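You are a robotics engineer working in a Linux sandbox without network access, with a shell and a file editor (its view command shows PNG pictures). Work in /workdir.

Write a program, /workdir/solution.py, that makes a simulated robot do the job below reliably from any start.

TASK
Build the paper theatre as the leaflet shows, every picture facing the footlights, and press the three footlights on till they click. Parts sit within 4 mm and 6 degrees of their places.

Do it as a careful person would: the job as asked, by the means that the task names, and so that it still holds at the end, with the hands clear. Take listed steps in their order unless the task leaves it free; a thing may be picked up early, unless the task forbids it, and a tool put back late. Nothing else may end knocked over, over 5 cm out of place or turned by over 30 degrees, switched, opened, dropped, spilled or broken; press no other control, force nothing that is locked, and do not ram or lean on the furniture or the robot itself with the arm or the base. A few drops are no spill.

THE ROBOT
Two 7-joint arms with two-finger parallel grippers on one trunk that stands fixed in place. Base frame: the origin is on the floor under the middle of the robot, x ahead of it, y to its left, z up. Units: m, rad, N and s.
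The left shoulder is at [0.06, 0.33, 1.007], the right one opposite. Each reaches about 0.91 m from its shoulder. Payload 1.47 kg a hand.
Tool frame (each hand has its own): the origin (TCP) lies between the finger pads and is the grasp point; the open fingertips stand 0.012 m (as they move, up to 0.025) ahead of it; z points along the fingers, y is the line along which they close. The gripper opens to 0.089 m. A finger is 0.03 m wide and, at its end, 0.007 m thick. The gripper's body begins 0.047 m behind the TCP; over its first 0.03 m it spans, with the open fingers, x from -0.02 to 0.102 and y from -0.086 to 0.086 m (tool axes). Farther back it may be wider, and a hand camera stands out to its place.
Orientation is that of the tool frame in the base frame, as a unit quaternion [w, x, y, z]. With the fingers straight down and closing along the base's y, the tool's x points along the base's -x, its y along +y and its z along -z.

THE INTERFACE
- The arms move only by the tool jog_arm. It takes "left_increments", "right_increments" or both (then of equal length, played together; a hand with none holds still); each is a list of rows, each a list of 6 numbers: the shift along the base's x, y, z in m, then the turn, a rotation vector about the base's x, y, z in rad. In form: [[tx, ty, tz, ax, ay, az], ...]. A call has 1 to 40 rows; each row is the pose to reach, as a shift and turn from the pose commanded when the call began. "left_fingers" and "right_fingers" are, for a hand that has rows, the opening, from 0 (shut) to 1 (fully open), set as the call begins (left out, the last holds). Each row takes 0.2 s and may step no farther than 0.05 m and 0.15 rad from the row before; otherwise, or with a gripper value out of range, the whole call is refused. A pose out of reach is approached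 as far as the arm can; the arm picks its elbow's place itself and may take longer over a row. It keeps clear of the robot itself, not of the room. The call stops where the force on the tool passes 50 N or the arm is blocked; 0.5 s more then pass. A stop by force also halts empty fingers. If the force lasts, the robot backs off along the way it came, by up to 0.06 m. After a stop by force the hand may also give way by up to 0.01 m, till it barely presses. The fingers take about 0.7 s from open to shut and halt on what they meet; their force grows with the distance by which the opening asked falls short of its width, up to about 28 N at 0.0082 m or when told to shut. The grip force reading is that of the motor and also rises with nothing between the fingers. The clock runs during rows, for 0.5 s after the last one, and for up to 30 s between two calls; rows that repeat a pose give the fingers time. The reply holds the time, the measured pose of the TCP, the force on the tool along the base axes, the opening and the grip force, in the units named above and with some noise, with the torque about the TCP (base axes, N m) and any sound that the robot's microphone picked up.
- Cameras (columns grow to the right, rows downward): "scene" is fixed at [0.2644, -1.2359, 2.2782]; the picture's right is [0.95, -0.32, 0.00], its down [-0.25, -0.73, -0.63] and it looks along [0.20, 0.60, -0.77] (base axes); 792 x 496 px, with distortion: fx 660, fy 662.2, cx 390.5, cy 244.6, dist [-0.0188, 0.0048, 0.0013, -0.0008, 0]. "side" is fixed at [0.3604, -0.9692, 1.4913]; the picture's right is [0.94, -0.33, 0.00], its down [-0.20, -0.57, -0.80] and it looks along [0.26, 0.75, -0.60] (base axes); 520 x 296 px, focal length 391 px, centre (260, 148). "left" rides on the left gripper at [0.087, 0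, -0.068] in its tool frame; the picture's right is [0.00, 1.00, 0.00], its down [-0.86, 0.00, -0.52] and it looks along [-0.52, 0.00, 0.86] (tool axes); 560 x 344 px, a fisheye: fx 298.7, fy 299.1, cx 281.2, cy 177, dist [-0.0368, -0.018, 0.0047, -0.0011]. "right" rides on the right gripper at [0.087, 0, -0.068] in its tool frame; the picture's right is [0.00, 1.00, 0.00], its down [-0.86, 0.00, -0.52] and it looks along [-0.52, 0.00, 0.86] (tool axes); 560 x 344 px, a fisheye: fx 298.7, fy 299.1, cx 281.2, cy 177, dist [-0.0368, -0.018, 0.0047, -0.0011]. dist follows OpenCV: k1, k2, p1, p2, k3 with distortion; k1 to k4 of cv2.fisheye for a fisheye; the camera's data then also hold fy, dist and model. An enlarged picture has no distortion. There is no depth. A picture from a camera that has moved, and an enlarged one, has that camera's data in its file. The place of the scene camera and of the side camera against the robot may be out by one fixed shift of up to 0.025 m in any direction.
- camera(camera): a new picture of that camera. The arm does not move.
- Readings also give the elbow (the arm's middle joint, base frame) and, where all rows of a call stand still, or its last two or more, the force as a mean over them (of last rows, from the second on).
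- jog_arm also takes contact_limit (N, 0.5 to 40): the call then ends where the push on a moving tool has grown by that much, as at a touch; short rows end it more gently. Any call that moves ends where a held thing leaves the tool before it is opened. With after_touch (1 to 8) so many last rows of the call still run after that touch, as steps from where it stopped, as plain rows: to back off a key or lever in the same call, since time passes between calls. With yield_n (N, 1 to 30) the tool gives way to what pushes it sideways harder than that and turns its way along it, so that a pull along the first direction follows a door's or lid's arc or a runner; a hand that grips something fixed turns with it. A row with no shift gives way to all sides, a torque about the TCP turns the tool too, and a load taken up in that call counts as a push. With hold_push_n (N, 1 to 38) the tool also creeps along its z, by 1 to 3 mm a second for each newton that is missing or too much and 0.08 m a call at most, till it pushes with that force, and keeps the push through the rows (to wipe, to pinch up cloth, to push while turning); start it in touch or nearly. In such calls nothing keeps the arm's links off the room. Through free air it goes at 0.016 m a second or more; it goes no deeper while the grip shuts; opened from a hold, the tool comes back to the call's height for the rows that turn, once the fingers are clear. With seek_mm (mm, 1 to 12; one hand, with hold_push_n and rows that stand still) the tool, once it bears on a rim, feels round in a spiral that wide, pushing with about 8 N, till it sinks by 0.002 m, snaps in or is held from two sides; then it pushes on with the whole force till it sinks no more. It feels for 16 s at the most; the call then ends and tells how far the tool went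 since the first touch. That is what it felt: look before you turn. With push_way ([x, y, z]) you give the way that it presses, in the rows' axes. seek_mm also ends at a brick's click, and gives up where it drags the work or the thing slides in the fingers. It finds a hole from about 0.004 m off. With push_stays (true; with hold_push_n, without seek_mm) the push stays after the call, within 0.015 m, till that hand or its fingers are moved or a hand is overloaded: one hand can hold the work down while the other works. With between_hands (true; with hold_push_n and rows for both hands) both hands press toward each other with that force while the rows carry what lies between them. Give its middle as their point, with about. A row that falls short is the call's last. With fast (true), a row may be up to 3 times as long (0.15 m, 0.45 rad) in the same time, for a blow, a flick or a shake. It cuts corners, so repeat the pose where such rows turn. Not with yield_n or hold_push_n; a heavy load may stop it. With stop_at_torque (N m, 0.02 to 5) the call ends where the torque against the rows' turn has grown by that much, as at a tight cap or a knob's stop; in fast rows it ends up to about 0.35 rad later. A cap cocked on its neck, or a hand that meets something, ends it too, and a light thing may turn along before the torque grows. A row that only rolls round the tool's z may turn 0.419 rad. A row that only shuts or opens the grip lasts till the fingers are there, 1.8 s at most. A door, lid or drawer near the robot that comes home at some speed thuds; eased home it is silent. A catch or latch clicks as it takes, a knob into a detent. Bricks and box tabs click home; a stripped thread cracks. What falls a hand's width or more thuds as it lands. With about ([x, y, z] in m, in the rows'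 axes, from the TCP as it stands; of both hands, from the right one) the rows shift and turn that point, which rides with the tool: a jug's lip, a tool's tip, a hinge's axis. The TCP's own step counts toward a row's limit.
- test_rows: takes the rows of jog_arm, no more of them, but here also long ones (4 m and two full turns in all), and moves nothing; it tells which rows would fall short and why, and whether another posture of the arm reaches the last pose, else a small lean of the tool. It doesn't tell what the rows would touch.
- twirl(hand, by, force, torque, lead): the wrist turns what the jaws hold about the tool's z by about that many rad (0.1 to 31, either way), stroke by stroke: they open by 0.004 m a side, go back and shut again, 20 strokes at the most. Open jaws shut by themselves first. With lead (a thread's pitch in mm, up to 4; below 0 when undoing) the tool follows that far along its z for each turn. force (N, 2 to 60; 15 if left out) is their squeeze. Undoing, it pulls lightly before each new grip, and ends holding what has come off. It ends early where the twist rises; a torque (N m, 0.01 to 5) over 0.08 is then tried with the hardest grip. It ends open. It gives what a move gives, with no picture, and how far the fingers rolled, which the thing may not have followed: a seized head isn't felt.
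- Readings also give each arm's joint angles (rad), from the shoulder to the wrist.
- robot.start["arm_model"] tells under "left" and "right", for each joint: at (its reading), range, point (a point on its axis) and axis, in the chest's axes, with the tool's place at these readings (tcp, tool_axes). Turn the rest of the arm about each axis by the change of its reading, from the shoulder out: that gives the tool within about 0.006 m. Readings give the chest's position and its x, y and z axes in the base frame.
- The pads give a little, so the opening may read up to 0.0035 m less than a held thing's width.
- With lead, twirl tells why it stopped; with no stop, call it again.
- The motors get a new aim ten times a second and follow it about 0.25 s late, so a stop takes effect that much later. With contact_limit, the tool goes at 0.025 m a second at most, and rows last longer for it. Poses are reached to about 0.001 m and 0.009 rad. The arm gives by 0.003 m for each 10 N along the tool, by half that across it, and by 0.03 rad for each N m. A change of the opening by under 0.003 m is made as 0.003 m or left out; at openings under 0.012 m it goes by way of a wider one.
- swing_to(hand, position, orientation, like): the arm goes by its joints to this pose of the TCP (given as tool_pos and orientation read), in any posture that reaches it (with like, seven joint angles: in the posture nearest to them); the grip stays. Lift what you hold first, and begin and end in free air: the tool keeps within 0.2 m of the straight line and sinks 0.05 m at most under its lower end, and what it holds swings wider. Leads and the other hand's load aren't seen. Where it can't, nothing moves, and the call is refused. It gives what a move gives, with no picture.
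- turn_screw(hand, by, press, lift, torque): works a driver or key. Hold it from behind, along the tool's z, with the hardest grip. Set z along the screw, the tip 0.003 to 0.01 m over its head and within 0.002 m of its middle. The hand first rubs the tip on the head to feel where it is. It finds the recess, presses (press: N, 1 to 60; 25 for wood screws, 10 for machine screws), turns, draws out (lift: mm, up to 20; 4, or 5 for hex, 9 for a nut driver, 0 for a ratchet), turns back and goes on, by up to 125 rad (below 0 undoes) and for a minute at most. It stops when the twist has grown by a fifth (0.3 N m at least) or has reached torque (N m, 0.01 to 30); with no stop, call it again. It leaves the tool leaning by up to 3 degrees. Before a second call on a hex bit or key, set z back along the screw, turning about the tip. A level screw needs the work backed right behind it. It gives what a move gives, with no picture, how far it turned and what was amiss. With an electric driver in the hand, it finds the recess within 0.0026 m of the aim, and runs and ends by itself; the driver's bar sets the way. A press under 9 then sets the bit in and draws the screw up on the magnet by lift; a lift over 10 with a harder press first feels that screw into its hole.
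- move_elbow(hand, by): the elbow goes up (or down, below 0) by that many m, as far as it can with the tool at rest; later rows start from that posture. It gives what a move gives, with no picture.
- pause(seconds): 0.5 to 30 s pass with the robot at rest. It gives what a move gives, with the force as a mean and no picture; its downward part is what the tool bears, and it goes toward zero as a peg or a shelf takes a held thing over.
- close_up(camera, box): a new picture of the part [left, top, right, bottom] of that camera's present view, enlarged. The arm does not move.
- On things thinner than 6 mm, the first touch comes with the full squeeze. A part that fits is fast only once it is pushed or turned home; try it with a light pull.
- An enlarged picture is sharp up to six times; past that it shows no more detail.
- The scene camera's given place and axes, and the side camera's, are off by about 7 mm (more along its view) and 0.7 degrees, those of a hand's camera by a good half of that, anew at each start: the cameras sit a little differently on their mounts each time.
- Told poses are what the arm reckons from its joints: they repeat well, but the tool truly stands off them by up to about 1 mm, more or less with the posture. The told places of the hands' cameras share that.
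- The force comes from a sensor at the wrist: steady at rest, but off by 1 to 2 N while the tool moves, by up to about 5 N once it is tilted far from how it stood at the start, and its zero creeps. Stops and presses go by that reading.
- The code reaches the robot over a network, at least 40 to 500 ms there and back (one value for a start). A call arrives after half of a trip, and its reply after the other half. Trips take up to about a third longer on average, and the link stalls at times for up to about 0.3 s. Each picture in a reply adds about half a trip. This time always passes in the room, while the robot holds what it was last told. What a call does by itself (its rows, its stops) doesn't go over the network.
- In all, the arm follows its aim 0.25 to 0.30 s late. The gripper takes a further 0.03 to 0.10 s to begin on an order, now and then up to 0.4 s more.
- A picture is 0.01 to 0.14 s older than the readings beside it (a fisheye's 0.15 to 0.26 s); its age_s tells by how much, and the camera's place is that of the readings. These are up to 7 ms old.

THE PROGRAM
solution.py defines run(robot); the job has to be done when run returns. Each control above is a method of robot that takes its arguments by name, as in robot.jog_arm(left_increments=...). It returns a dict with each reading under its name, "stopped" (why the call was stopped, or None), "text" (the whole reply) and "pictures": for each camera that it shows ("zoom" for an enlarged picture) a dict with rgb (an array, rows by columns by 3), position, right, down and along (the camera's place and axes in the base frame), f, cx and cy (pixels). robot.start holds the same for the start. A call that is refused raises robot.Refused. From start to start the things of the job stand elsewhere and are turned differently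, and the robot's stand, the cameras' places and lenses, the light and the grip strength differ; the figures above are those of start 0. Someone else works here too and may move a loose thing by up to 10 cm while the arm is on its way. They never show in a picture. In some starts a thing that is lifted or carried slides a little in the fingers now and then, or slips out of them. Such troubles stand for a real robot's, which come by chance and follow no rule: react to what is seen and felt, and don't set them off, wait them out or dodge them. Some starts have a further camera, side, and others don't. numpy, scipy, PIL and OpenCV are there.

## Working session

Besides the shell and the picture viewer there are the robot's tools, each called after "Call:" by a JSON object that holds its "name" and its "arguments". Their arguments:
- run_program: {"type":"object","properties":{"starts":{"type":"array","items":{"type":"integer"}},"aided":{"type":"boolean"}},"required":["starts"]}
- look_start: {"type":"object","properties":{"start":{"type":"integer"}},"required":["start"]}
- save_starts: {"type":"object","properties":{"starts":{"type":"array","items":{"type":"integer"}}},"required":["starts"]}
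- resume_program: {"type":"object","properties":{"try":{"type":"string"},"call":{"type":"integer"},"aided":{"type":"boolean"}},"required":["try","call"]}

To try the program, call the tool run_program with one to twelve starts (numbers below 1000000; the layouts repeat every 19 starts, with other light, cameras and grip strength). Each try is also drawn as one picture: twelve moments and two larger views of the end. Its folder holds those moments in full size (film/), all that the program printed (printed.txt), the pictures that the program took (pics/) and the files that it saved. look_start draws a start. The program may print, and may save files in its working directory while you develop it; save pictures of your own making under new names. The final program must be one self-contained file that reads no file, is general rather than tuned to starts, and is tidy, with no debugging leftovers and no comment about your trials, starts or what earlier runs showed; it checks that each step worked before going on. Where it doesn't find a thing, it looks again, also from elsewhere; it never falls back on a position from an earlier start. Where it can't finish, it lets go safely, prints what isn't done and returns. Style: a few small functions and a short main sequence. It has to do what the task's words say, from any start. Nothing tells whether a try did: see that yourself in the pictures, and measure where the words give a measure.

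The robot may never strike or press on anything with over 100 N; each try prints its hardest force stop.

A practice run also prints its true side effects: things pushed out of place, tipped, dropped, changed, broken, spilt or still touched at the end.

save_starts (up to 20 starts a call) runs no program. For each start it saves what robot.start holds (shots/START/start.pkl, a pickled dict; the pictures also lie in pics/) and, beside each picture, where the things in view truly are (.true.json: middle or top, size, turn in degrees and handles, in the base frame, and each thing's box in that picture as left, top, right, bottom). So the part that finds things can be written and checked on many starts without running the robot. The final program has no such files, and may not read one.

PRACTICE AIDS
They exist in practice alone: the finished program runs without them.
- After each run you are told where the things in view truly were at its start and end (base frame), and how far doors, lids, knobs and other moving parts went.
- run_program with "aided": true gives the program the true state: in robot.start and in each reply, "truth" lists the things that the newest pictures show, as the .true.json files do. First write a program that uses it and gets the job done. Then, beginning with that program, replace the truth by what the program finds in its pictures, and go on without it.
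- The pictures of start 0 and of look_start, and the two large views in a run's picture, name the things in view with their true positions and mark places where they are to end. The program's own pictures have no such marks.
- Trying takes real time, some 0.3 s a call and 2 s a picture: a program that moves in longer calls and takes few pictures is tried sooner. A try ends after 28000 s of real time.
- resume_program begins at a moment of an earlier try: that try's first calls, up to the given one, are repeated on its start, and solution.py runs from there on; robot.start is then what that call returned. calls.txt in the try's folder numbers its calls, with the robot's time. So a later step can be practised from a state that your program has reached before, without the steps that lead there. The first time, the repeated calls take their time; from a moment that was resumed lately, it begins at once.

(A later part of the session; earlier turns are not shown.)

```bash
cd /workdir; cat src/50_job.py src/60_cards.py
```

```text
# ----------------------------------------------------------------------------------------- the job

TABLE_MIDDLE = (650, -100, 770)  # where the search for the stage begins
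LOOKOUTS = [(25, 30), (90, 10), (50, 45), (140, 20)]  # heading and slant of the views of a search
SURVEY = [(15, 56), (45, 56), (20, 32), (90, 30), (90, 0), (140, 25)]  # and of those of a lost part
SWEEP = 55  # how far the line between the hands may swing from left-right as they turn the stage
ARM_GIVE = 10  # by how much a hand lags when it drags a board
TRIES = 6  # how often a part is tried before the job is given up


class Job:
    def __init__(self, robot):
        self.robot = robot
        self.clear = 160  # the height over the stage at which things pass over all that stands
        self.hands = {name: Hand(robot, name) for name in ("right", "left")}
        self.stage, self.racks, self.beam, self.parts = unpack()
        self.stage.place = pose(*TABLE_MIDDLE)

    def cards_of(self, hand):
        return [part for part in self.parts if part.hand == hand.name and type(part) is Card]

    def other(self, hand):
        return self.hands["left" if hand.name == "right" else "right"]

    def high(self, place, extra=0):
        return at_height(place, self.stage.place[2, 3] + self.clear + extra)

    # finding things

    def guesses(self, hand, board, near, turns):
        """Rough places of a board, each seen from elsewhere."""
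        for heading, slant in LOOKOUTS:
            hand.aim(near, 420, heading, slant, gap=89)
            yield match(hand.look(), board.sprite, [pose(*near, rz=turn) for turn in turns], 220)[1]

    def calibrate(self, hand):
        """Find the stage, and by it the true pose of the hand's camera."""
        stage = self.stage
        for guess in self.guesses(hand, stage, stage.place[:3, 3], range(0, 360, 6)):
            sightings = []
            for heading, slant in ((10, 55), (90, 25), (160, 10), (90, -15)):
                hand.aim(guess[:3, 3], 350, heading, slant)
                hand.rest()
                fingers = apply(hand.tool @ FINGER_SIDE, FINGER_EDGES[:, :3] * 1.1)
                view = hand.look(np.vstack([apply(guess, stage.corners * 1.1), fingers]))
                places = [guess @ pose(z=z, rz=turn) for z in range(-24, 25, 8) for turn in (-3, 0, 3)]
                score, place = match(view, stage.sprite, places, 60)
                place = fit(view, stage, place, range(6)) if score > 0.45 else None
                if place is None or sightings and apart(place, sightings[0][1])[0] > 25:
                    break
                sightings.append((view, place))
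            else:
                hand.mount, stage.place = solve_mount(sightings)
                log('MOUNT', hand.name, r6(hand.mount), r6(stage.place))
                return
        raise Trouble("the stage was not found")

    def find(self, hand, board, near, turns=range(-132, -47, 6)):
        for guess in self.guesses(hand, board, near, turns):
            hand.aim(guess[:3, 3], 350, 90, 0)
            view = hand.look(apply(guess, board.corners * 1.2))
            _, place = match(view, board.sprite, [guess @ pose(rz=turn) for turn in range(-8, 9, 2)], 50)
            place = fit(view, board, place)
            if place is not None:
                board.place = place
                return
        raise Trouble(f"the {board.name} was not found")

    def still_there(self, hand, board, limit=6):
        """Refine a board's place from where the hand is. If it has been moved, seek it anew."""
        place = fit(hand.look(apply(board.place, board.edges()[:, :3])), board, board.place)
        if place is None or apart(place, board.place)[0] > limit:
            self.find(hand, board, board.place[:3, 3])
            return False
        board.place = place
        return True

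    def sort_cards(self, hand):
        """See which card stands in which slot of the hand's rack."""
        rack, cards = self.racks[hand.name], self.cards_of(hand)
        hand.aim(apply(rack.place, (0, 0, 30)), 350, 35, 48, gap=89)
        view = hand.look(apply(rack.place, box((-110, 110), (-95, 95), (0, 130))))
        scores = [[match(view, card.sprite, [rack.place @ pose(*slot)], 4, card.sprite.grid()[..., 2] > 4)[0]
                   for slot in rack.slots] for card in cards]
        for i, j in zip(*linear_sum_assignment(scores, maximize=True)):
            cards[i].spot = pose(*rack.slots[j])
            log(cards[i].name, rack.slots[j], round(scores[i][j], 2), np.round(sorted(scores[i])[-2:], 2))

    # making room

    def drag(self, hand, spot, shift):
        """Press the shut fingers on a spot of a board and draw it along."""
        grip = from_above(hand.name)
        hand.move([self.high(spot), spot @ pose(z=8)], grip, gap=0)
        hand.move([spot @ pose(z=-6)], grip, contact_limit=4)
        touch = hand.tool @ inv(grip)
        end = pose(*shift + ARM_GIVE * unit(shift)) @ touch
        with suppress(Trouble):
            hand.move([touch] * 5 + [end], grip, step=8, hold_push_n=26)
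        hand.move([self.high(hand.tool @ inv(grip), 20)], grip)

    def lane(self):
        """The y of the two racks' inner edges, left and right."""
        return [apply(self.racks[name].place, (125 * side, -50, 0))[1]
                for name, side in (("left", 1), ("right", -1))]

    def draw_racks(self):
        """Draw each rack near enough for its hand, and aside if the stage has no room to turn."""
        left, right = self.lane()
        aside = max(0, norm(self.stage.size) + 10 - (left - right)) / 2
        if abs(yaw(self.stage.place) + 90) < 25:
            aside = 0
        for name, hand in self.hands.items():
            rack = self.racks[name]
            tools = [card.place @ pose(z=card.depth + 2, rx=1) @ card.grip for card in self.cards_of(hand)]
            nearer = np.clip(1.2 * max(map(hand.excess, tools)) + 3, 0, 38)
            if nearer > 3 or aside > 1:
                self.drag(hand, rack.place @ pose(27, -58), (-nearer, aside * hand.side, 0))
                self.find(hand, rack, rack.place[:3, 3])
                hand.park()

    def swivel(self, turn):
        """Turn the stage about its middle, as far as one stroke goes: the two hands push on
        opposite sides, near opposite corners."""
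        start, sense = self.stage.place, np.sign(turn)
        width, depth = self.stage.size / 2
        faces = [pose(rz=90 * k) @ pose(*spot, -7) for k, spot in
                 enumerate([(width, 55 * sense), (depth, 85 * sense)] * 2)]
        offsets = [(start @ face - start)[:2, 3] for face in faces]
        rooms = [(SWEEP + sense * np.degrees(np.arctan2(x, y))) % 360 for x, y in offsets]
        room, k = max((room, k) for k, room in enumerate(rooms) if room < 2 * SWEEP + 5)
        angles = np.linspace(-14, min(abs(turn), room), 36) * sense
        paths = {}
        for name, face in (("left", faces[k]), ("right", faces[k - 2])):
            sides = [start @ pose(rz=angle) @ face for angle in angles]
            paths[self.hands[name]] = [pose(*apply(side, (np.abs(side[:2, 0]) @ (15, 8.5), 0, 0)))
                                       for side in sides]
        grip, rows = from_above("left"), {}
        for hand, path in paths.items():
            hand.move([self.high(path[0]), path[0] @ pose(z=25)], grip, gap=0)
            hand.move([path[0]], grip, contact_limit=5)
            rows |= hand.rows([hand.within_reach(place, grip) for place in path + path[-2:-5:-1]])
        if not any(hand.reply["stopped"] for hand in paths):
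            reply = self.robot.jog_arm(**rows)
            log('SWIVEL', angles[-1], reply['text'].replace('\n', ' | ')[:900])
            for hand in paths:
                hand.read(reply)
        for hand in paths:
            hand.move([self.high(hand.tool, 25)], pose())
            hand.park()

    def face_stage(self):
        """Bring the stage between the racks' front halves, its footlight side to the robot."""
        hand, stage = self.hands["right"], self.stage
        goal = pose(self.front, np.mean(self.lane()), stage.place[2, 3], rz=-90)
        for _ in range(9):
            distance, angle = apart(stage.place, goal)
            if distance > 12:
                shift = (goal - stage.place)[:3, 3]
                self.drag(hand, pose(*stage.place[:3, 3] + 40 * unit(shift), rz=-90), shift)
            elif angle > 3:
                self.swivel(yaw(inv(stage.place) @ goal))
            else:
                return
            self.find(hand, stage, goal[:3, 3], range(0, 360, 6))
            log('STAGE', r6(stage.place), 'goal', r6(goal)[:2])
        raise Trouble("the stage could not be turned to face the robot")

    def set_up(self):
        for hand in self.hands.values():
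            hand.park()
        for name, hand in self.hands.items():
            self.calibrate(hand)
            self.find(hand, self.racks[name], self.stage.place[:3, 3] + (0, 280 * hand.side, -10.5))
            self.sort_cards(hand)
            hand.park()
        self.front = min(rack.place[0, 3] for rack in self.racks.values()) - 84
        self.draw_racks()
        self.face_stage()
        self.hands["right"].park()

    # cards

    def watch(self, hand):
        """Put the hand's camera before the stage, out of the other arm's way."""
        x, y, z = self.stage.place[:3, 3]
        hand.aim((x + 70, y + hand.side * max(120, 0.35 * abs(hand.shoulder[1] - y)), z), 412, 5, 58, gap=0)

    def front_view(self, watcher, top):
        """The watcher's view of the stage up to that height, set right by the stage's edges."""
        stage = self.stage
        view = watcher.look(apply(stage.place, [*stage.corners, (-110, -36, top), (110, -36, top)]))
        seen = fit(view, stage, stage.place, (0, 1, 2, 5))
        if seen is None or max(apart(seen, stage.place, corner)[0] for corner in stage.corners) > 10:
            raise Trouble("the stage is not where it was")
        view.camera = stage.place @ inv(seen) @ view.camera
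        return view

    def see_portal(self, hand):
        """How far the beam lies off its place on the stage, seen from above."""
        top = pose(0, -36, 143)
        hand.aim((self.stage.place @ top)[:3, 3], 250, 90, 0, gap=89)
        hand.rest()
        view = hand.look(apply(self.stage.place @ top, self.beam.corners * (1.05, 8, 1)))
        stage = fit(view, self.stage, self.stage.place)
        seen = None if stage is None else fit(view, self.beam, stage @ top)
        if seen is None:
            raise Trouble("the beam is not seen on its pillars")
        log('PORTAL', r6(inv(stage @ top) @ seen))
        self.stage.place = stage
        return inv(stage @ top) @ seen

    def prepare(self, card):
        """The beam lies loose on its rack. Its seat and the crest's sway with the pillars."""
        hand = self.hands[card.hand]
        if card.name == "beam":
            leans = [six(part.spot)[3] for part in self.parts if "pillar" in part.name]
            left, right = (-2.3 * lean * (abs(lean) > 1.2) for lean in leans)
            log('LEAN', leans)
            card.sway = pose(y=(left + right) / 2, rz=np.degrees((right - left) / 188))
            self.find(hand, self.beam, apply(card.place, (0, 0, card.height)))
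            card.board, card.spot = self.beam, pose(z=-card.height)
        if card.name == "crest":
            card.sway = self.see_portal(hand)

    def grasp(self, part):
        hand = self.hands[part.hand]
        hand.fingers(part.width + 19)
        hand.move([part.place @ pose(z=part.height - part.tip + 16)], part.grip)
        hand.move([part.place], part.grip, contact_limit=6)
        log('GRIP', part.name, r6(inv(part.place) @ hand.tool @ inv(part.grip)))
        if apart(hand.tool @ inv(part.grip), part.place)[0] > 7:
            raise Trouble(f"the hand did not get down to the {part.name}")
        hand.shut(part, part.place, part.width)

    def pick(self, card):
        hand = self.hands[card.hand]
        self.watch(self.other(hand))
        self.prepare(card)
        for _ in range(3):
            hand.move([self.high(card.place, -card.tip)], card.grip, gap=60)
            if self.still_there(hand, card.board):
                break
        self.grasp(card)
        hand.move([card.place @ pose(z=card.depth + 4)], hand.grip, step=6)
        hand.move([self.high(card.place, card.depth)], card.grip)

    def see_held(self, card, grip):
        """The tool's true pose on a card that hangs over the stage, as the watcher sees it."""
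        hand, stage = self.hands[card.hand], self.stage
        hand.rest()
        if not hand.holds():
            raise Trouble(f"the {card.name} is no longer in the fingers")
        place = fit(hand.look(apply(stage.place, stage.edges()[:, :3])), stage, stage.place)
        log('OWN', card.name, r6(place))
        if place is not None and apart(place, stage.place)[0] < 5:
            stage.place = place
        place = hand.tool @ inv(grip)
        view = self.front_view(self.other(hand), (inv(stage.place) @ place)[2, 3] + card.height + 12)
        local = apply(inv(grip), card.sprite.grid())
        mask = (np.abs(local[..., 0]) > 22) | (local[..., 2] > FINGERTIP + 6)
        score, seen = locate(view, card.sprite, place, 14 + 2 * card.period, 12, mask)
        log('HELD', card.name, round(score, 2), r6(card.grip @ inv(hand.tool) @ seen))
        return inv(seen) @ hand.tool if score > 0.38 else grip

    def put(self, card):
        hand, stage, grip = self.hands[card.hand], self.stage, card.grip
        seat = pose(*card.slot) @ card.tilt @ card.sway
        hover = seat @ pose(0, -6, card.depth + 14)
        hand.move([self.high(stage.place @ hover, card.depth)], grip)
        for _ in range(3):
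            hand.move([stage.place @ hover], grip)
            grip = self.see_held(card, grip)
            if hand.insert(stage.place @ seat @ pose(z=card.drop), grip, card.depth - card.drop):
                break
        else:
            raise Trouble(f"the {card.name} does not go in")
        hand.settle(stage.place @ seat @ inv(card.sway), grip, (0, 1, 0))
        self.leave(card, grip)
        if card.name in ("beam", "crest"):
            self.straighten(card)
        self.check_seated(card, self.other(hand))

    def leave(self, card, grip):
        """Let go and draw back. A card that went in steeply pitched is righted by the open fingers."""
        hand, stage = self.hands[card.hand], self.stage
        hand.fingers(card.width + 6)
        card.lay(hand.tool @ inv(grip))
        if card.drop > 9:
            tip = stage.place @ pose(*card.slot) @ pose(4, 3, 61, rx=15)
            hand.move([tip], from_above(hand.name), step=3)
            hand.move([tip @ pose(z=30)], from_above(hand.name))
        place = hand.tool @ inv(grip)
        hand.move([place @ pose(z=card.height - card.tip + 14)], grip, step=12)
        aside = stage.place @ pose(-170 * hand.side, 0)
        extra = max(0, pose(*card.slot)[2, 3] + card.height + 17 - self.clear) - card.tip
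        hand.move([self.high(place @ pose(y=-6), extra), self.high(aside, extra)], grip)

    def straighten(self, card):
        """Where the pillars lean in their slots, draw them upright by the beam or the crest, a
        little farther each time that they sink back. Tells whether they stand upright."""
        hand = self.hands[card.hand]
        for farther in (0, 0.15, 0.3, 0.15):
            sway = self.see_portal(hand)
            seat = self.stage.place @ pose(*card.slot)
            card.lay(seat @ sway)
            if max(apart(card.place, seat, end)[0] for end in self.beam.corners) < 2.7:
                return True
            log('NOTE straighten', r6(sway))
            aim = seat @ pose(y=-farther * sway[1, 3])
            hand.move([card.place @ pose(z=60)], card.grip)
            self.grasp(card)
            hand.move([aim], hand.grip, step=2)
            hand.settle(aim, hand.grip, (0, 1, 0))
            self.leave(card, hand.grip)
        return False

    def check_seated(self, card, watcher):
        stage, seat = self.stage, pose(*card.slot)
        view = self.front_view(watcher, seat[2, 3] + card.height + 40)
        mask = card.sprite.grid()[..., 2] > 1
        score, seen = locate(view, card.sprite, stage.place @ seat, 16, 8, mask)
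        log('SEATED', card.name, round(score, 2), r6(inv(stage.place @ seat) @ seen))
        distance, angle = apart(seen, stage.place @ seat, card.middle)
        if score < 0.38 or distance > 3.5 or angle > 4:
            raise Trouble(f"the {card.name} is not seen in its place")
        if "pillar" in card.name:
            _, seen = match(view, card.sprite, [stage.place @ seat @ pose(rx=k / 4) for k in range(-12, 13)], 3, mask)
        self.seat(card, seen)

    def seat(self, part, place):
        part.board = self.stage
        part.lay(place)
        self.stage.holes.pop(part.slot, None)
        self.clear = max(self.clear, pose(*part.slot)[2, 3] + part.height + 17)

    # footlights

    def see_brass(self, sprite, place, span):
        """The place of a footlight or a pin that stands upright within span of this one, or None."""
        around = box((-span - 12, span + 12), (-span - 12, span + 12), (0, 20))
        score, seen = match(self.hands[Footlight.hand].look(apply(place, around)), sprite, [place], span)
        log('LIGHT', round(score, 2), r6(inv(place) @ seen)[:3])
        return seen if score > 0.6 else None

    def pick_light(self, light):
        hand = self.hands[light.hand]
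        if apart(hand.tool, light.place @ light.grip)[1] > 15:
            self.hands_up()
            hand.move([self.high(light.place)], light.grip)
        hand.move([light.place @ pose(z=45)], light.grip, gap=60)
        place = self.see_brass(light.sprite, light.place, 15)
        if place is None:
            raise Trouble(f"the {light.name} is not where it was")
        light.lay(place)
        self.grasp(light)

    def press(self, light, seat, grip):
        """Push a footlight onto its pin till it clicks; False if it is still loose. The push slants
        to the front, since the arm gives to the back."""
        hand = self.hands[light.hand]
        hand.move([seat @ pose(z=12), seat @ pose(z=7.5)], grip, step=3)
        hand.settle(seat, grip, (1, 1, 0))
        weight = hand.rest()
        log('OVER', r6(inv(seat) @ hand.tool @ inv(grip))[:3])
        for z in (5.5, 2, 2):
            deep = pose(0, -0.28 * (z + 8.5), -8.5)
            hand.move([seat @ place for place in (pose(z=z), deep, deep, pose(z=-1))], grip, step=3)
            log('PUSHED', r6(inv(seat) @ hand.tool @ inv(grip))[:3], "snap" in hand.reply["text"])
            if "snap" in hand.reply["text"]:
                return True
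            hand.move([seat @ pose(z=2)], grip, step=2)
            log('NOTE pull')
            if hand.rest() > weight - 2.2:
                return False
            hand.fingers(light.width + 8)  # it sticks half way: take hold higher up
            hand.move([seat @ pose(z=2)], grip)
            hand.fingers(0)
        print(f"The {light.name} is fast on its pin, but no click was heard.")
        return True

    def leave_light(self, light, place):
        hand = self.hands[light.hand]
        hand.fingers(light.width + 8)
        light.lay(place)
        hand.move([place @ pose(0, -2, 26)], hand.grip, step=10)

    def take_back(self, light, way):
        """Stand a footlight on its rack again, which rights one that has tipped in the fingers."""
        hand, home = self.hands[light.hand], light.board.place @ light.home
        hand.move([*way, home @ pose(z=24), home @ pose(z=8)], hand.grip, step=20)
        hand.move([home], hand.grip, step=3, contact_limit=3)
        self.leave_light(light, home)

    def put_light(self, light):
        hand, stage = self.hands[light.hand], self.stage
        u, v, _ = (inv(stage.place) @ hand.tool @ inv(hand.grip))[:3, 3]
        spots = (u, v), (min(u, 190), v), (150, -68), light.slot, (light.slot[0], -81.5)
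        way = [stage.place @ pose(*spot, 13) for spot in spots]
        hand.move(way, hand.grip, step=20)
        hand.rest()
        if not hand.holds():
            raise Trouble(f"the {light.name} is no longer in the fingers")
        seat = self.see_brass(light.pin, stage.place @ pose(*light.slot), 4)
        seen = self.see_brass(light.sprite, hand.tool @ inv(hand.grip), 7)
        if seat is None or seen is None or not self.press(light, seat, inv(seen) @ hand.tool):
            self.take_back(light, way[3:0:-1])
            raise Trouble(f"the {light.name} did not go on its pin")
        self.leave_light(light, seat)
        seen = self.see_brass(light.sprite, seat, 7)
        if seen is None or apart(seen, seat)[0] > 3:
            raise Trouble(f"the {light.name} is not seen on its pin")
        self.seat(light, seat)
        hand.move([stage.place @ pose(180, -70, 30)], hand.grip)
```

```bash
cd /workdir; cat src/70_recover.py src/80_main.py src/90_debug.py; cat edrop.py e.py dev.py
```

```text
    # parts that have slipped

    def ground(self, points):
        """The height of the board or of the table under each point."""
        heights = np.full(len(points), self.stage.place[2, 3] - 30.3)
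        for board in (self.stage, *self.racks.values()):
            over = (np.abs(apply(inv(board.place), points)[:, :2]) < board.size / 2).all(1)
            heights[over] = board.place[2, 3]
        return heights

    def others(self, part):
        return np.vstack([apply(other.place, other.points) for other in self.parts if other is not part])

    def obstacles(self, part):
        """Points of all that stands round a part and of the ground, in the part's frame."""
        points = apply(part.place, part.middle) + np.mgrid[-180:181:3, -180:181:3, :1].reshape(3, -1).T
        points[:, 2] = self.ground(points) - 1.5
        return apply(inv(part.place), np.vstack([points, self.others(part)]))

    def at_rest(self, part, place):
        """The place of a part, corrected by the ground that it must be lying on."""
        normal = place[:3, 1] * np.sign(place[2, 1])
        if normal[2] > np.cos(np.radians(6.5)):
            place = turned(place, apply(place, part.middle), turn_between(normal, (0, 0, 1)))
        points = apply(place, part.points)
        gap = np.percentile(points[:, 2] - self.ground(points), 1)
        return pose(z=-gap * (abs(gap) < 3)) @ place

    def possible(self, part, others, place):
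        """Whether a part can lie at a place: borne by the ground or other parts, and in neither."""
        points = apply(place, part.points)
        above, beside = points[:, 2] - self.ground(points), others.query(points)[0]
        return (above < -4).mean() < 0.08 and (beside < 4).mean() < 0.5 and min(*above, *beside) < 8

    def survey(self, hand, near):
        views = []
        for heading, slant in SURVEY:
            with suppress(Trouble):
                hand.aim(near, 370, heading, slant, gap=89)
            hand.rest()
            views.append(hand.look(near + box((-130, 130), (-150, 150), (0, 30))))
        hand.park()
        return views

    def seek(self, part):
        """Find a lost card: near where it last was, else on or round its rack or the stage."""
        others, stage, found = self.others(part), self.stage.place, []
        seat = stage @ pose(*part.slot)
        last = seat if apart(part.place, seat)[0] < 20 else at_height(part.place, stage[2, 3])
        for place in (last, self.racks[part.hand].place, stage, stage @ pose(y=150)):
            near = place[:3, 3]
            search = Search(part, self.survey(self.hands[part.hand], near), others)
            found.append(search.around(near, partial(self.possible, part, KDTree(others))))
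            log('NOTE seek', round(found[-1][0], 2), [v.view.id for v in search.views], np.round(r6(found[-1][1])))
            if found[-1][0] > 0.56:
                break
        score, place = max(found, key=lambda each: each[0])
        if score < 0.4:
            raise Trouble(f"the {part.name} was not found")
        part.lay(self.at_rest(part, place))

    def ways_to_take(self, hand, part):
        """The grips by which a hand can take a part from where it lies. Best are those from above,
        with the hand's camera not turned to its shoulder."""
        place = part.place

        def cost(grip):
            tool = place @ grip
            facing = tool[:3, 0] @ unit(hand.shoulder - tool[:3, 3])
            return 30 * norm(tool[:2, 2]) + 60 * max(0, facing - 0.3)

        grips = [each for each in all_grips(part)
                 if (place @ each[1])[2, 2] < -0.3 and hand.excess(place @ each[1]) < 0]
        return free_grips(grips, self.obstacles(part), cost)

    def take(self, hand, part):
        """Take a part from where it lies and lift it; False if this hand cannot get at it."""
        for grip, width in islice(self.ways_to_take(hand, part), 12):
            tool = part.place @ grip
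            before = tool @ pose(z=-22)
            with suppress(Trouble):
                hand.swing(self.high(before, 90))
                if hand.reaches([hand.within_reach(self.high(before), pose()), before, tool]):
                    break
        else:
            hand.park()
            return False
        log('NOTE take', hand.name, np.round(r6(grip)), round(width), 'down', tool[2, 2].round(2))
        hand.move([self.high(before, 25)], pose(), gap=width + ROOM)
        if not hand.move([before], pose(), contact_limit=6):
            raise Trouble(f"the hand met something on its way to the {part.name}")
        hand.move([tool @ pose(z=1 if part.is_solid(width) else 6)], pose(), step=1.5, contact_limit=3)
        hand.shut(part, part.place, width)
        hand.move([pose(z=22) @ hand.tool], pose(), step=5)
        hand.move([self.high(hand.tool, 40 + part.height)], pose(), step=25)
        return True

    def meet(self, giver, wanted):
        """Hold a part out in mid-air, turned to suit both arms, with the other hand before its grip."""
        taker = self.other(giver)
        turns = Rotation.random(3000, random_state=0).as_rotvec(degrees=True)
        places, comfort = poses(np.c_[0 * turns, turns]), 0
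        for hand, grip in ((giver, giver.grip), (taker, wanted)):
            axes = (places @ grip)[:, :3]
            comfort += axes[..., 2] @ (0.9, -1.6 * hand.side, -1) + axes[..., 0] @ (0.5, 0, 0.2)
        middle = self.stage.place[0, 3] + 30, 0, self.high(pose(), 180)[2, 3]
        for place in places[np.argsort(-comfort)[:60:6]]:
            place = pose(*middle - apply(place, wanted[:3, 3])) @ place
            with suppress(Trouble):
                giver.swing(place @ giver.grip)
                taker.swing(place @ wanted @ pose(z=-120))
                log('NOTE over', taker.name, np.round(r6(wanted)), 'z', giver.tool[:3, 2].round(1), taker.tool[:3, 2].round(1))
                return
        raise Trouble("the hands cannot meet")

    def see_pivoted(self, hand, part):
        """Correct the grip on a card that is held by its edges, and so may have swung round in the
        fingers. Tells by how much it has."""
        pivot = hand.grip @ pose(z=fingertip(hand.gap) - 1.5)
        search, before = Search(part, [hand.look()], hand_points(hand.tool, hand.gap)), hand.tool @ inv(hand.grip)
        place = search.best([before @ pivot @ pose(ry=turn) @ inv(pivot) for turn in range(-90, 91, 3)])
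        score, place = search.refine(place, 12, pivot, (1.5, 0.5, 1, 0.5, 3, 3))
        log('NOTE pivot', search.views[0].view.id, round(score, 2), r6(inv(before @ pivot) @ place @ pivot))
        if score > 0.25:
            hand.grip = inv(place) @ hand.tool
        return apart(hand.tool @ inv(hand.grip), before)[1]

    def hand_over(self, part):
        giver, taker = part.holder, self.other(part.holder)
        for _ in range(3):
            wanted = next_grip(part)
            taker.park()
            self.meet(giver, wanted)
            if not giver.holds():
                raise Trouble(f"the {part.name} is no longer in the fingers")
            if part.is_solid(giver.gap) or self.see_pivoted(giver, part) < 15:
                break
        place = giver.tool @ inv(giver.grip)
        taker.move([place @ wanted @ pose(z=-40)], pose(), gap=part.width + ROOM + 4)
        taker.move([place @ wanted], pose(), step=4, contact_limit=5)
        log('NOTE met', r6(inv(place @ wanted) @ taker.tool)[:3])
        taker.shut(part, place, part.width)
        giver.fingers(giver.gap + ROOM)
        giver.move([giver.tool @ pose(z=-110)], pose(), step=20)
        giver.park()

    def take_stock(self, part):
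        """After a trouble, note where the part last was, and see where the boards are."""
        own, rack, holder = self.hands[part.hand], self.racks[part.hand], part.holder
        if holder is not None and not holder.holds():
            part.lay(holder.tool @ inv(holder.grip))
        self.hands_up()
        if part.holder is None:
            self.find(own, rack, rack.place[:3, 3])
        free = self.other(own) if part.holder is own else own
        for _ in range(3):
            free.aim(self.stage.place[:3, 3], 350, 15, 35, gap=89)
            if self.still_there(free, self.stage, 11):
                return free.park()
        raise Trouble("the stage was not found")

    def retrieve(self, card):
        """Get a card, from wherever it is, into its own hand by its own grip."""
        own, seat = self.hands[card.hand], self.stage.place @ pose(*card.slot)
        if card.holder is None:
            if apart(card.place, seat)[0] < 20:
                self.watch(own)
                with suppress(Trouble):
                    return self.check_seated(card, own)
            self.seek(card)
            if max(apart(card.place, seat, card.middle)) < 3:
                return self.seat(card, card.place)
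            if not any(self.take(hand, card) for hand in (own, self.other(own))):
                raise Trouble(f"no hand can get at the {card.name}")
        for _ in range(6):
            if card.holder is own and max(apart(own.grip, card.grip)) < 8:
                own.swing(self.high(self.stage.place @ pose(-140 * own.side), 70) @ card.grip)
                return self.watch(self.other(own))
            self.hand_over(card)
        raise Trouble(f"the {card.name} could not be taken by its top")

    def yellow_spots(self, hand, near, others):
        """The yellowest spots on the ground round a point, apart from the other parts."""
        hand.aim(near, 370, 20, 10, gap=89)
        spots = near + np.mgrid[-130:130:2, -130:130:2, :1].reshape(3, -1).T
        spots[:, 2] = self.ground(spots)
        seen, shown = SoftView(hand.look(spots), others).at(spots.reshape(130, 130, 3) + (0, 0, 5))
        yellow = cv2.morphologyEx(np.maximum(seen[..., 1], 0.25), cv2.MORPH_TOPHAT, np.ones((11, 11)))
        yellow = cv2.GaussianBlur(shown * yellow ** 2, (0, 0), 3).ravel()
        yellow[KDTree(others).query(spots)[0] < 10] = 0
        while yellow.max() > 0.001:
            spot = spots[yellow.argmax()]
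            yellow[norm(spots - spot, axis=1) < 25] = 0
            yield spot

    def seek_light(self, light):
        """Find a footlight that stands near where it last was, or else near its pin."""
        hand = self.hands[light.hand]
        for place in (light.place, self.stage.place @ pose(*light.slot)):
            near = at_height(place, light.board.place[2, 3])[:3, 3]
            for spot in islice(self.yellow_spots(hand, near, self.others(light)), 4):
                hand.aim(spot, 370, 20, 0)
                hand.rest()
                seen = self.see_brass(light.sprite, pose(*spot, rz=yaw(self.stage.place)), 15)
                if seen is not None:
                    return light.lay(at_height(seen, self.ground([seen[:3, 3]])[0]))
        raise Trouble(f"the {light.name} was not found standing")

    def retrieve_light(self, light):
        """Get a footlight, from wherever it stands, into the hand by way of its place on the rack."""
        hand, home = self.hands[light.hand], light.board.place @ light.home
        if light.holder is None:
            self.seek_light(light)
            if apart(light.place, self.stage.place @ pose(*light.slot))[0] < 3:
                return self.seat(light, light.place)
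            if apart(light.place, home)[0] > 10 and not self.take(hand, light):
                raise Trouble(f"the hand cannot get at the {light.name}")
        if light.holder is hand:
            self.take_back(light, [self.high(home, 30)])
        self.pick_light(light)

    # the main sequence

    def hands_up(self):
        """Lift the hands clear. An empty one is parked, one that holds a part waits over its rack."""
        for hand in self.hands.values():
            if hand.tool[2, 3] < self.high(hand.tool, 100)[2, 3]:
                hand.move([self.high(hand.tool, 140)], pose(), step=25)
        for hand in sorted(self.hands.values(), key=Hand.holds):
            if hand.holds():
                hand.swing(self.high(self.racks[hand.name].place @ pose(y=-60), 170) @ from_above(hand.name))
            else:
                hand.park()

    def install(self, part):
        """Bring a part to its place. After a trouble, see how things stand and go on from there."""
        if isinstance(part, Card):
            pick, retrieve, put = self.pick, self.retrieve, self.put
        else:
            pick, retrieve, put = self.pick_light, self.retrieve_light, self.put_light
        for attempt in range(TRIES):
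            try:
                if attempt:
                    self.take_stock(part)
                    retrieve(part)
                else:
                    pick(part)
                if part.board is not self.stage:
                    put(part)
                return
            except (Trouble, self.robot.Refused) as trouble:
                print(f"Trouble with the {part.name}: {trouble}")
        raise Trouble(f"the {part.name} could not be put in")

    def let_go(self):
        """Set down on its rack whatever is still held, and take the hands clear."""
        self.hands_up()
        for hand in filter(Hand.holds, self.hands.values()):
            hand.move([at_height(hand.tool, self.stage.place[2, 3])], pose(), contact_limit=3)
            hand.fingers(hand.gap + ROOM)
            self.hands_up()


def build(job):
    for part in job.parts:
        if part.board is not job.stage:
            job.install(part)
    job.hands_up()
    if not job.straighten(next(part for part in job.parts if part.name == "crest")):
        raise Trouble("the pillars lean")


def run(robot):
    job = Job(robot)
    try:
        job.set_up()
        build(job)
        print("The theatre is built and its footlights are on.")
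    except (Trouble, robot.Refused) as trouble:
        missing = ", ".join(part.name for part in job.parts if part.board is not job.stage)
        print(f"Gave up: {trouble}. Not put in: {missing or 'none'}.")
    with suppress(Trouble, robot.Refused):
        job.let_go()




# ---- development hooks
import pickle as _pk, builtins as _b, time as _t, inspect as _in, traceback as _tb
_f = open('log.txt', 'w'); _n = [0]; _calls = [0]; _truth = [None]
def log(*a): _b.print(*a, file=_f, flush=True)
def print(*a): log('PRINT', *a); _b.print(*a)
def r6(m): return None if m is None else np.round(six(m), 2).tolist()
def _who(): return '/'.join(f.function for f in _in.stack(0)[2:8] if f.function not in ('move', 'play', '_play', 'run', '_run', '<listcomp>', '<lambda>', '<module>', 'main', '_run_code', '_run_module_as_main', 'build', 'attempt', 'install', '_install', 'set_up'))
_play0 = Hand.play
def _play(s, tools, gap=None, **o):
    ok = _play0(s, tools, gap, **o); r = s.reply; h = s.name
    e = np.r_[(s.tool - tools[-1])[:3, 3], six(s.tool @ inv(tools[-1]))[3:]]
    log(f"  #{_calls[0]} t{r['clock']} {h[0]} {_who()} n{len(tools)} at", np.round(s.tool[:3, 3], 1).tolist(), 'e', np.round(e, 1).tolist(), 'F', r[h + '_wrist_force'], 'gap', round(s.gap, 1), r[h + '_gripper_force'], 'q', np.round(r[h + '_joint angles'], 1).tolist(), (r['stopped'] or '')[:18])
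    text = ' | '.join(l for l in r['text'].split('\n') if l and 'as was asked' not in l and not l.startswith(('left_', 'right_', 'left joints', 'right joints', 'chest', 'clock', 'truth', 'stops so far')))
    if text: log('     TEXT', text[:400])
    return ok
Hand.play = _play
_look0 = Hand.look
def _look(s, points=None):
    v = _look0(s, points); _n[0] += 1; v.id = _n[0]
    p = dict(v.picture); p['rgb'] = cv2.imencode('.png', p['rgb'])[1]
    _pk.dump(dict(picture=p, camera=v.camera, hand=s.name, tool=s.tool, mount=s.mount, who=_who(), truth=_truth[0]), open(f'v{v.id}.pkl', 'wb'))
    log(f'  #{_calls[0]} view {v.id} {s.name[0]} {_who()}', v.rgb.shape[:2])
    return v
Hand.look = _look
_fit0 = fit
def fit(view, board, place, *a, **k):
    out = _fit0(view, board, place, *a, **k)
    log(f'   fit v{getattr(view, "id", 0)} {board.name}', 'from', r6(place), 'moved', None if out is None else r6(inv(place) @ out))
    return out
_match0 = match
def match(view, sprite, places, span, *a, **k):
    out = _match0(view, sprite, places, span, *a, **k)
    if 'sort' not in _who() and 'locate' not in _who(): log(f'   match v{getattr(view, "id", 0)} {_who()} {out[0]:.2f}', r6(out[1]), 'off', r6(inv(places[len(places) // 2]) @ out[1]))
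    return out
class _Spy:
    def __init__(s, r):
        s._r = r; s.start = r.start; s.Refused = r.Refused
        if 'FROM' in globals():
            s.start = {**_pk.load(open(f'/workdir/shots/{FROM}/start.pkl', 'rb')), **{k: v for k, v in r.start.items() if k != 'pictures'}}
    def __getattr__(s, n):
        def call(**k):
            try: r = getattr(s._r, n)(**k)
            except s.Refused as e: log('  REFUSED', n, _who(), str(e)[:200]); raise
            _calls[0] += 1; _truth[0] = r.get('truth') or _truth[0]
            if n == 'swing_to': log(f"  #{_calls[0]} swing {k['hand'][0]} {_who()} q", np.round(r[k['hand'] + '_joint angles'], 1).tolist(), r['stopped'] or '')
            return r
        return call
import copy as _cp
def checkpoint(s):
    boards = [s.stage, *s.racks.values(), s.beam]
    _pk.dump(dict(clear=s.clear, boards=[(b.place, b.holes) for b in boards], mounts={k: h.mount for k, h in s.hands.items()}, spots=[(boards.index(p.board), p.spot, getattr(p, 'tilt', None)) for p in s.parts]), open(f'ck{_calls[0]}.pkl', 'wb'))
_install0 = Job.install
def _install(s, part):
    log('=====', part.name, _calls[0]); checkpoint(s)
    return _install0(s, part)
Job.install = _install
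def restore(robot, path):
    job = Job(robot); d = _pk.load(open('/workdir/runs/' + path + '.pkl', 'rb')); _calls[0] = int(path.split('ck')[-1])
    boards = [job.stage, *job.racks.values(), job.beam]
    if 'first' in d:
        import glob; d0 = _pk.load(open(min(glob.glob('/workdir/runs/' + path.split('/')[0] + '/ck*.pkl'), key=lambda f: int(f.split('ck')[-1][:-4])), 'rb'))
        job.clear = d['job']['clear']; job.stage.__dict__.update(d['stage'])
        for k in job.hands: job.hands[k].__dict__.update(d['hands'][k]); job.racks[k].__dict__.update(d['racks'][k])
        for p in job.parts:
            if p.name not in d['parts']: p.board, p.spot = job.stage, pose(*p.slot)
            elif type(p) is Card: p.spot = pose(*d0['parts'][p.name]['source'])
        return job
    job.clear = d['clear']
    for b, (b.place, b.holes) in zip(boards, d['boards']): pass
    for k, h in job.hands.items(): h.mount = d['mounts'][k]
    for p, (k, p.spot, _) in zip(job.parts, d['spots']): p.board = boards[k]
    return job
_run = run
def run(robot):
    t = _t.time()
    try: _run(_Spy(robot))
    except Exception: log(_tb.format_exc()); print(_tb.format_exc().split('\n')[-2])
    log('real', round(_t.time() - t), 'cpu', round(_t.process_time()))
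import random
TRIES=3
_put0=Job.put
def build(job):
    rng=random.Random(int(job.stage.place[0,3]*1000)); k=rng.randrange(4); todo=set()
    def put(job,card):
        if card not in todo: return _put0(job,card)
        todo.remove(card); hand=job.hands[card.hand]
        a=hand.tool@inv(card.grip); b=at_height(job.stage.place@pose(*card.slot),a[2,3])
        p=blend(a,b,rng.uniform(0.05,0.95))@pose(rx=rng.uniform(-6,6),ry=rng.uniform(-12,12))
        if rng.random()<0.35: p=pose(z=-rng.uniform(0,80))@a@pose(rx=rng.uniform(-2,2),ry=rng.uniform(-6,6))
        hand.move([p],card.grip); hand.fingers(card.width+12)
        log('NOTE drop',_calls[0],np.round(apply(inv(job.stage.place),p[:3,3]))); checkpoint(job)
        raise Trouble('dropped')
    Job.put=put
    for i,card in enumerate(job.parts[:16]):
        if card.board is job.stage: continue
        if i and i%4==k: todo.add(card)
        try: job.install(card)
        except Trouble as t:
            log('NOTE GAVE UP',t); job.hands_up()
            for h in job.hands.values():
                if h.holds(): h.park(); h.fingers(80); card.spot=pose(z=-700)
            if 'pillar' in card.name or card.name=='beam': break
    job.hands_up()
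FROM=17
def run(robot):
    job=restore(robot,'046_start36/ck86'); c=job.parts[1]; h=job.hands['right']
    _pick=Job.pick
    def pick(job,card):
        Job.pick=_pick; c.holder=h; h.grip=c.grip; raise Trouble('slipped')
    Job.pick=pick
    job.install(c); job.let_go()
import numpy as np, cv2, json, pickle
def proj(p,P):
    P=np.asarray(P,float); d=P-np.array(p['position']); x,y,z=d@np.array(p['right']),d@np.array(p['down']),d@np.array(p['along'])
    fy=p.get('fy',p['f']); m=p.get('model')
    if m=='fisheye':
        r=np.hypot(x,y)+1e-12; th=np.arctan2(r,z); k=p['dist']
        t=th*(1+k[0]*th**2+k[1]*th**4+k[2]*th**6+k[3]*th**8); a,b=t*x/r,t*y/r
    else:
        a,b=x/z,y/z
        if m=='radial':
            k=p['dist']; r2=a*a+b*b; s=1+k[0]*r2+k[1]*r2**2+k[4]*r2**3
            a,b=a*s+2*k[2]*a*b+k[3]*(r2+2*a*a), b*s+k[2]*(r2+2*b*b)+2*k[3]*a*b
    return np.stack([p['cx']+p['f']*a,p['cy']+fy*b],-1)
def load(path):
    p=json.load(open(path[:-4]+'.json')); p['rgb']=cv2.imread(path)[:,:,::-1].copy()
    for k in ('position','right','down','along'): p[k]=np.array(p[k])
    return p
def ortho(p,O,ex,ey,w,h,res):
    u,v=np.meshgrid(np.arange(w),np.arange(h))
    P=np.array(O)+res*(u[...,None]*np.array(ex)+v[...,None]*np.array(ey))
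    q=proj(p,P).astype(np.float32)
    return cv2.remap(p['rgb'],q[...,0],q[...,1],cv2.INTER_CUBIC)
def save(name,im): cv2.imwrite(name,im[:,:,::-1] if im.ndim==3 else im)
def tile(ims,n):
    h=max(i.shape[0] for i in ims);w=max(i.shape[1] for i in ims)
    W=np.zeros((h*((len(ims)+n-1)//n),w*n,3),np.uint8)
    for k,i in enumerate(ims):
        if i.ndim==2:i=np.dstack([i]*3)
        W[k//n*h:k//n*h+i.shape[0],k%n*w:k%n*w+i.shape[1]]=i
    return W
def pk(run,name):
    import glob
    return pickle.load(open(glob.glob(f'/workdir/runs/{run:03d}_*/{name}.pkl')[0],'rb'))
import glob, types
def sol():
    m=types.ModuleType('sol'); import sys; sys.modules['sol']=m
    exec(''.join(open(f).read() for f in sorted(glob.glob('/workdir/src/[1-8][0-9]_*.py'))),m.__dict__); return m
S=sol()
def V(run,start,n):
    d=pickle.load(open(glob.glob(f'/workdir/runs/{run:03d}_*t{start}/v{n}.pkl')[0],'rb'))
    d['picture']['rgb']=cv2.imdecode(d['picture']['rgb'],1); v=S.View(d['picture'],d['camera']); v.d=d; v.id=n; return v
def show(run,start,ns,cols=3,k=1):
    ims=[]
    for n in ns:
        im=V(run,start,n).picture['rgb'].copy(); cv2.putText(im,str(n),(4,18),0,0.6,(255,255,0),2); ims.append(cv2.resize(im,None,fx=k,fy=k,interpolation=cv2.INTER_AREA))
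    save('/workdir/v/a.png',tile(ims,cols))
r6=lambda m:None if m is None else np.round(S.six(m),2).tolist()
def rect(v,place,xs,ys,k,gain=2,tick=10):
    x,y=np.meshgrid(np.arange(xs[0],xs[1],1/k),np.arange(ys[1],ys[0],-1/k))
    im=np.nan_to_num(v.colours(S.apply(place,np.dstack([x,y,0*x]))))
    im=np.clip(im*gain,0,255).astype(np.uint8).copy()
    for a in range(int(np.ceil(xs[0]/tick))*tick,xs[1],tick):
        X=int((a-xs[0])*k); cv2.line(im,(X,0),(X,8),(0,255,255)); cv2.putText(im,str(a),(X-10,20),0,0.4,(0,255,255))
    for a in range(int(np.ceil(ys[0]/5))*5,ys[1],5):
        Y=int((ys[1]-a)*k); cv2.line(im,(0,Y),(8,Y),(0,255,255)); cv2.putText(im,str(a),(10,Y+4),0,0.4,(0,255,255))
    return im
def drops(run):
    out=[]
    for f in sorted(glob.glob(f'/workdir/runs/{run:03d}_*/drop*.pkl'),key=lambda f:(int(f.split('start')[1].split('/')[0]),int(f.split('drop')[1][:-4]))):
        d=pickle.load(open(f,'rb')); d['start']=int(f.split('start')[1].split('/')[0]); d['run']=run; out.append(d)
    return out
```

```bash
cd /workdir; grep -l "slipped\|left the\|no longer" runs/*/log.txt | head -40; grep -h "PRINT" runs/04[0-9]*/log.txt runs/05*/log.txt | sed 's/the [a-z ]*:/:/' | cut -c1-110 | sort | uniq -c | sort -rn | head -30
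```

```text
runs/007_start5/log.txt
runs/012_start0/log.txt
runs/024_start19/log.txt
runs/024_start23/log.txt
runs/024_start24/log.txt
runs/029_start23/log.txt
runs/032_start0/log.txt
runs/032_start11/log.txt
runs/032_start16/log.txt
runs/032_start7/log.txt
runs/044_start24/log.txt
runs/045_start24/log.txt
runs/046_start36/log.txt
runs/051_start36/log.txt
runs/052_start1/log.txt
runs/052_start10/log.txt
runs/052_start3/log.txt
     23 PRINT Trouble with : dropped
      7 PRINT Trouble with : the beam was not found
      5 PRINT Trouble with : the left arm finds no way to its aim
      4 PRINT Trouble with : the fingers missed the toadstool
      4 PRINT Trouble with : stopped in row 5 (right hand): the held thing left the tool; the commanded pose is now th
      4 PRINT Trouble with : no hand can get at the left fern
      3 PRINT Trouble with : the fingers missed the left pillar
      3 PRINT Trouble with : the fingers missed the deer
      3 PRINT The theatre is built and its footlights are on.
      2 PRINT Trouble with : the right arm finds no way to its aim
      2 PRINT Trouble with : the left oak was not found
      2 PRINT Trouble with : the left footlight did not go on its pin
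      2 PRINT Trouble with : the hands cannot meet
      2 PRINT Trouble with : the hand did not get down to the left footlight
      2 PRINT Trouble with : the fingers missed the right pine
      2 PRINT Trouble with : the fingers missed the middle footlight
      2 PRINT Trouble with : the fingers missed the left oak
      2 PRINT Trouble with : no hand can get at the left pine
      1 PRINT Trouble with : the stage is not where it was
      1 PRINT Trouble with : the middle footlight did not go on its pin
      1 PRINT Trouble with : the left arm did not reach its aim
      1 PRINT Trouble with : the hand did not get down to the right footlight
      1 PRINT Trouble with : the fingers missed the right footlight
      1 PRINT Trouble with : the fingers missed the cottage
      1 PRINT Trouble with : the deer is no longer in the fingers
      1 PRINT Trouble with : the beam is not seen in its place
      1 PRINT Trouble with : stopped in row 4 (right hand): the held thing left the tool; the commanded pose is now th
      1 PRINT Trouble with : stopped in row 4 (left hand): the held thing left the tool; the commanded pose is now the
      1 PRINT Trouble with : stopped in row 2 (right hand): the force on the tool passed its limit at 51 N (the readin
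      1 PRINT Trouble with : slipped
```

```bash
cd /workdir; cat tab.py p4.py cases.py | head -120; ls runs | tr '\n' ' '
```

```text
import sys,glob,re
# only what is unusual; -a shows all
A='-a' in sys.argv; args=[a for a in sys.argv[1:] if a!='-a']
for d in sorted(glob.glob('/workdir/runs/%03d_*'%int(args[0]))):
    s=d.split('start')[-1]
    if len(args)>1 and s not in args[1:]: continue
    print('\n--- %s (L%d)'%(s,int(s)%19),end=''); part='setup'; shown=None; ins=0
    def out(t):
        global shown
        if shown!=part: print('\n  %s:'%part,end=''); shown=part
        print(' '+t,end='')
    for l in open(d+'/log.txt'):
        k=l.split(' ')[0]; m=re.search(r'\[.*\]',l); x=eval(m[0]) if m and k in('OWN','HELD','IN','SEATED','GRIP','PORTAL') else None
        if k=='=====': part=l[6:-1]; ins=0
        elif k=='OWN' and not x: out('own None')
        elif k in('HELD','SEATED'):
            sc=float(l.split(' [')[0].split()[-1]); lim=3 if k=='HELD' else 1.6
            if A or sc<0.56 or max(map(abs,x[:3]))>lim or abs(x[4])>lim: out('%s %.2f %.1f,%.1f,%.1f r%.1f'%(k[0],sc,*x[:3],x[4]))
        elif k=='GRIP' and max(map(abs,x[:3]))>2: out('GRIP %.1f,%.1f,%.1f'%tuple(x[:3]))
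        elif k=='IN':
            ins+=1
            if A or ins>2 or ins==2 and x[2]>2: out('IN %.1f,%.1f,%.1f'%tuple(x[:3]) if A else 'i%.0f'%x[2])
        elif k=='PORTAL': out('PORTAL %.1f,%.1f r%.1f'%(x[0],x[1],x[5]) if x else 'PORTAL None')
        elif k=='LEAN' and (A or max(abs(float(a)) for a in re.findall(r'-?\d+\.\d+(?:e-\d+)?',l))>1.1): out('LEAN '+' '.join('%.2f'%float(a) for a in re.findall(r'-?\d+\.\d+(?:e-\d+)?',l)))
        elif k in('PRINT','NOTE'): out('! '+re.sub(r'\.(?=[ \]])','',re.sub(r' +',' ',re.sub('Trouble with the .*?: ','T:',l[len(k)+1:-1])))[:110])
        elif k=='PUSHED' and 'False' in l: out('P'+l[7:-1].replace(' ',''))
        elif k=='real': out(l.strip())
        elif 'TEXT' in l and re.search('left the tool|passed its|thud|other arm|crack',l): out('<'+l.strip()[5:110]+'>')
print()
from cases import *
import time,sys
cv2.setNumThreads(1); L=listing(eval(os.environ.get('RUNS','[34]'))); exec(os.environ.get('X',''))
for i in map(int,sys.argv[1:]):
    job,part,views,near,t=case(L[i]); t0=time.time()
    if part.name=='backdrop' or part.name=='beam' and t is None and 'BEAM' not in os.environ: continue
    o=job.others(part); s=Search(part,views,o)
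    sc,p=s.around(near,partial(job.possible,part,KDTree(o)))
    pickle.dump([(sc,p)]+s.found,open(f'v/f{i}.pkl','wb'))
    if t is None: t=np.zeros(3)
    tp=pickle.load(open(f'v/t{i}.pkl','rb')) if os.path.exists(f'v/t{i}.pkl') else None
    ok=lambda p:norm(apply(p,part.mid)-t)<10 and (tp is None or apart(p,tp)[1]<25)
    fb=lambda p:'F' if sum(apply(inv(p),v.camera[:3,3])[1] for v in views)<0 else 'B'
    bad=[f for f in s.found if not ok(f[1])][:1]
    print(i,part.name[-7:],'ok' if ok(p) else 'BAD' if t[2]>700 else 'none','%.2f%s'%(sc,fb(p)),*['/%.2f%s'%(b[0],fb(b[1])) for b in bad],'e%d'%min(99,norm(apply(p,part.mid)-t)),'%ds'%(time.time()-t0),flush=True)
from dev import *
from sol import *
import re,os
NM={'backdrop':'night sky','left pillar':'left curtain','right pillar':'right curtain','crest':'star','left oak':'left oak','right oak':'right oak'}
class Fake:
    Refused=KeyError
    def __init__(s,n): s.start=pickle.load(open(f'/workdir/shots/{n%19}/start.pkl','rb'))
def job_at(run,start,call):
    job=Job(Fake(start)); fs={int(f.split('ck')[-1][:-4]):f for f in glob.glob(f'/workdir/runs/{run:03d}_start{start}/ck*.pkl')}
    d=pickle.load(open(fs[max(k for k in fs if k<=call)],'rb')); boards=[job.stage,*job.racks.values(),job.beam]
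    job.clear=d['clear']
    for b,(b.place,b.holes) in zip(boards,d['boards']): pass
    for p,(k,p.spot,p.tilt) in zip(job.parts,d['spots']): p.board=boards[k]
    return job
def listing(runs):
    out=[]
    for d in drops(32): out.append(dict(run=32,start=d['start'],name=d['name'],views=d['views'],near=d['c'],d=d))
    for run in runs:
        for f in sorted(glob.glob(f'/workdir/runs/{run:03d}_*/log.txt')):
            start=int(f.split('start')[1].split('/')[0]); drop=None
            for l in open(f):
                if l.startswith('====='): name=' '.join(l.split()[1:-1])
                if l.startswith('NOTE drop'): drop=int(l.split()[2]),[float(x) for x in l.split('[')[1].strip(']\n').split()]
                if l.startswith('NOTE seek') and drop:
                    out.append(dict(run=run,start=start,name=name,views=eval(re.search(r'\[.*?\]',l)[0]),call=drop[0],at=drop[1])); drop=None
    return out
def case(c):
    if 'd' in c:
        d=c['d']; job=Job(Fake(c['start'])); job.stage.place=d['stage']
        for k in job.racks: job.racks[k].place=d['racks'][k]
        for p in job.parts:
            if p.name in d['lost']: p.spot=pose(z=-700)
            elif p.name not in d['todo']: p.board,p.spot=job.stage,pose(*p.slot)
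            elif type(p) is Card: p.spot=pose(*d['todo'][p.name])
        near=c['near'].copy()
    else:
        job=job_at(c['run'],c['start'],c['call']); near=apply(job.stage.place,c['at'])
    near[2]=job.stage.place[2,3]
    part=[p for p in job.parts if p.name==c['name']][0]; views=[V(c['run'],c['start'],n) for n in c['views']]
    m=(part.sprite.low+part.sprite.high)/2; part.mid=np.array([m[0],0,m[1]])
    n=NM.get(c['name'],c['name'].split()[-1]); T=[np.array(x['centre'])*1000 for v in views for x in v.d['truth'] or [] if x['name'].startswith(n)]
    twins=[apply(p.place,part.mid) for p in job.parts if p is not part and p.name.split()[-1]==n]
    T=[t for t in T if all(norm(t-w)>12 for w in twins)]
    return job,part,views,near,(min(T,key=lambda t:norm(t-near)) if T else None)
def draw(v,card,p,size=200,span=70):
    im=v.picture['rgb'].copy()
    y=card.width/2*np.sign(apply(inv(p),v.camera[:3,3])[1])
    c=v.pixels(apply(p,card.middle)); k=size/(2*span*1.6)
    im=cv2.warpAffine(im,np.array([[k,0,size/2-k*c[0]],[0,k,size/2-k*c[1]]]),(size,size))
    for _,q in card.shapes()[:2]:
        px=(v.pixels(apply(p,np.c_[q[:,0],0*q[:,0]+y,q[:,1]]))-c)*k+size/2
        cv2.polylines(im,[(px*16).astype(np.int32)],True,(0,255,255),1,cv2.LINE_AA,4)
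    return im
002_start3 003_start3 004_start11 005_start11 006_start11 007_start5 008_start11 009_start0 009_start4 009_start7 010_start0 010_start11 010_start7 011_start8 012_start0 012_start11 013_start11 014_start0 014_start11 014_start2 014_start7 015_start0 015_start11 015_start8 016_start0 016_start3 016_start8 017_start17 017_start4 017_start9 018_start14 018_start15 018_start4 019_start14 020_start14 021_start14 022_start14 023_start14 024_start19 024_start20 024_start21 024_start23 024_start24 024_start25 024_start29 024_start32 025_start23 026_start23 027_start23 028_start14 029_start19 029_start20 029_start22 029_start23 029_start24 029_start26 029_start27 029_start28 029_start30 029_start32 030_start24 031_start24 032_start0 032_start11 032_start13 032_start15 032_start16 032_start4 032_start7 032_start8 033_start14 034_start14 034_start15 034_start4 034_start8 035_start14 036_start14 037_start24 038_start24 039_start24 040_start24 041_start24 042_start24 043_start24 044_start24 045_start24 046_start31 046_start33 046_start34 046_start35 046_start36 046_start37 046_start40 046_start44 047_start36 048_start40 049_start44 050_start44 051_start36 052_start1 052_start10 052_start13 052_start3 052_start5 052_start9 
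```

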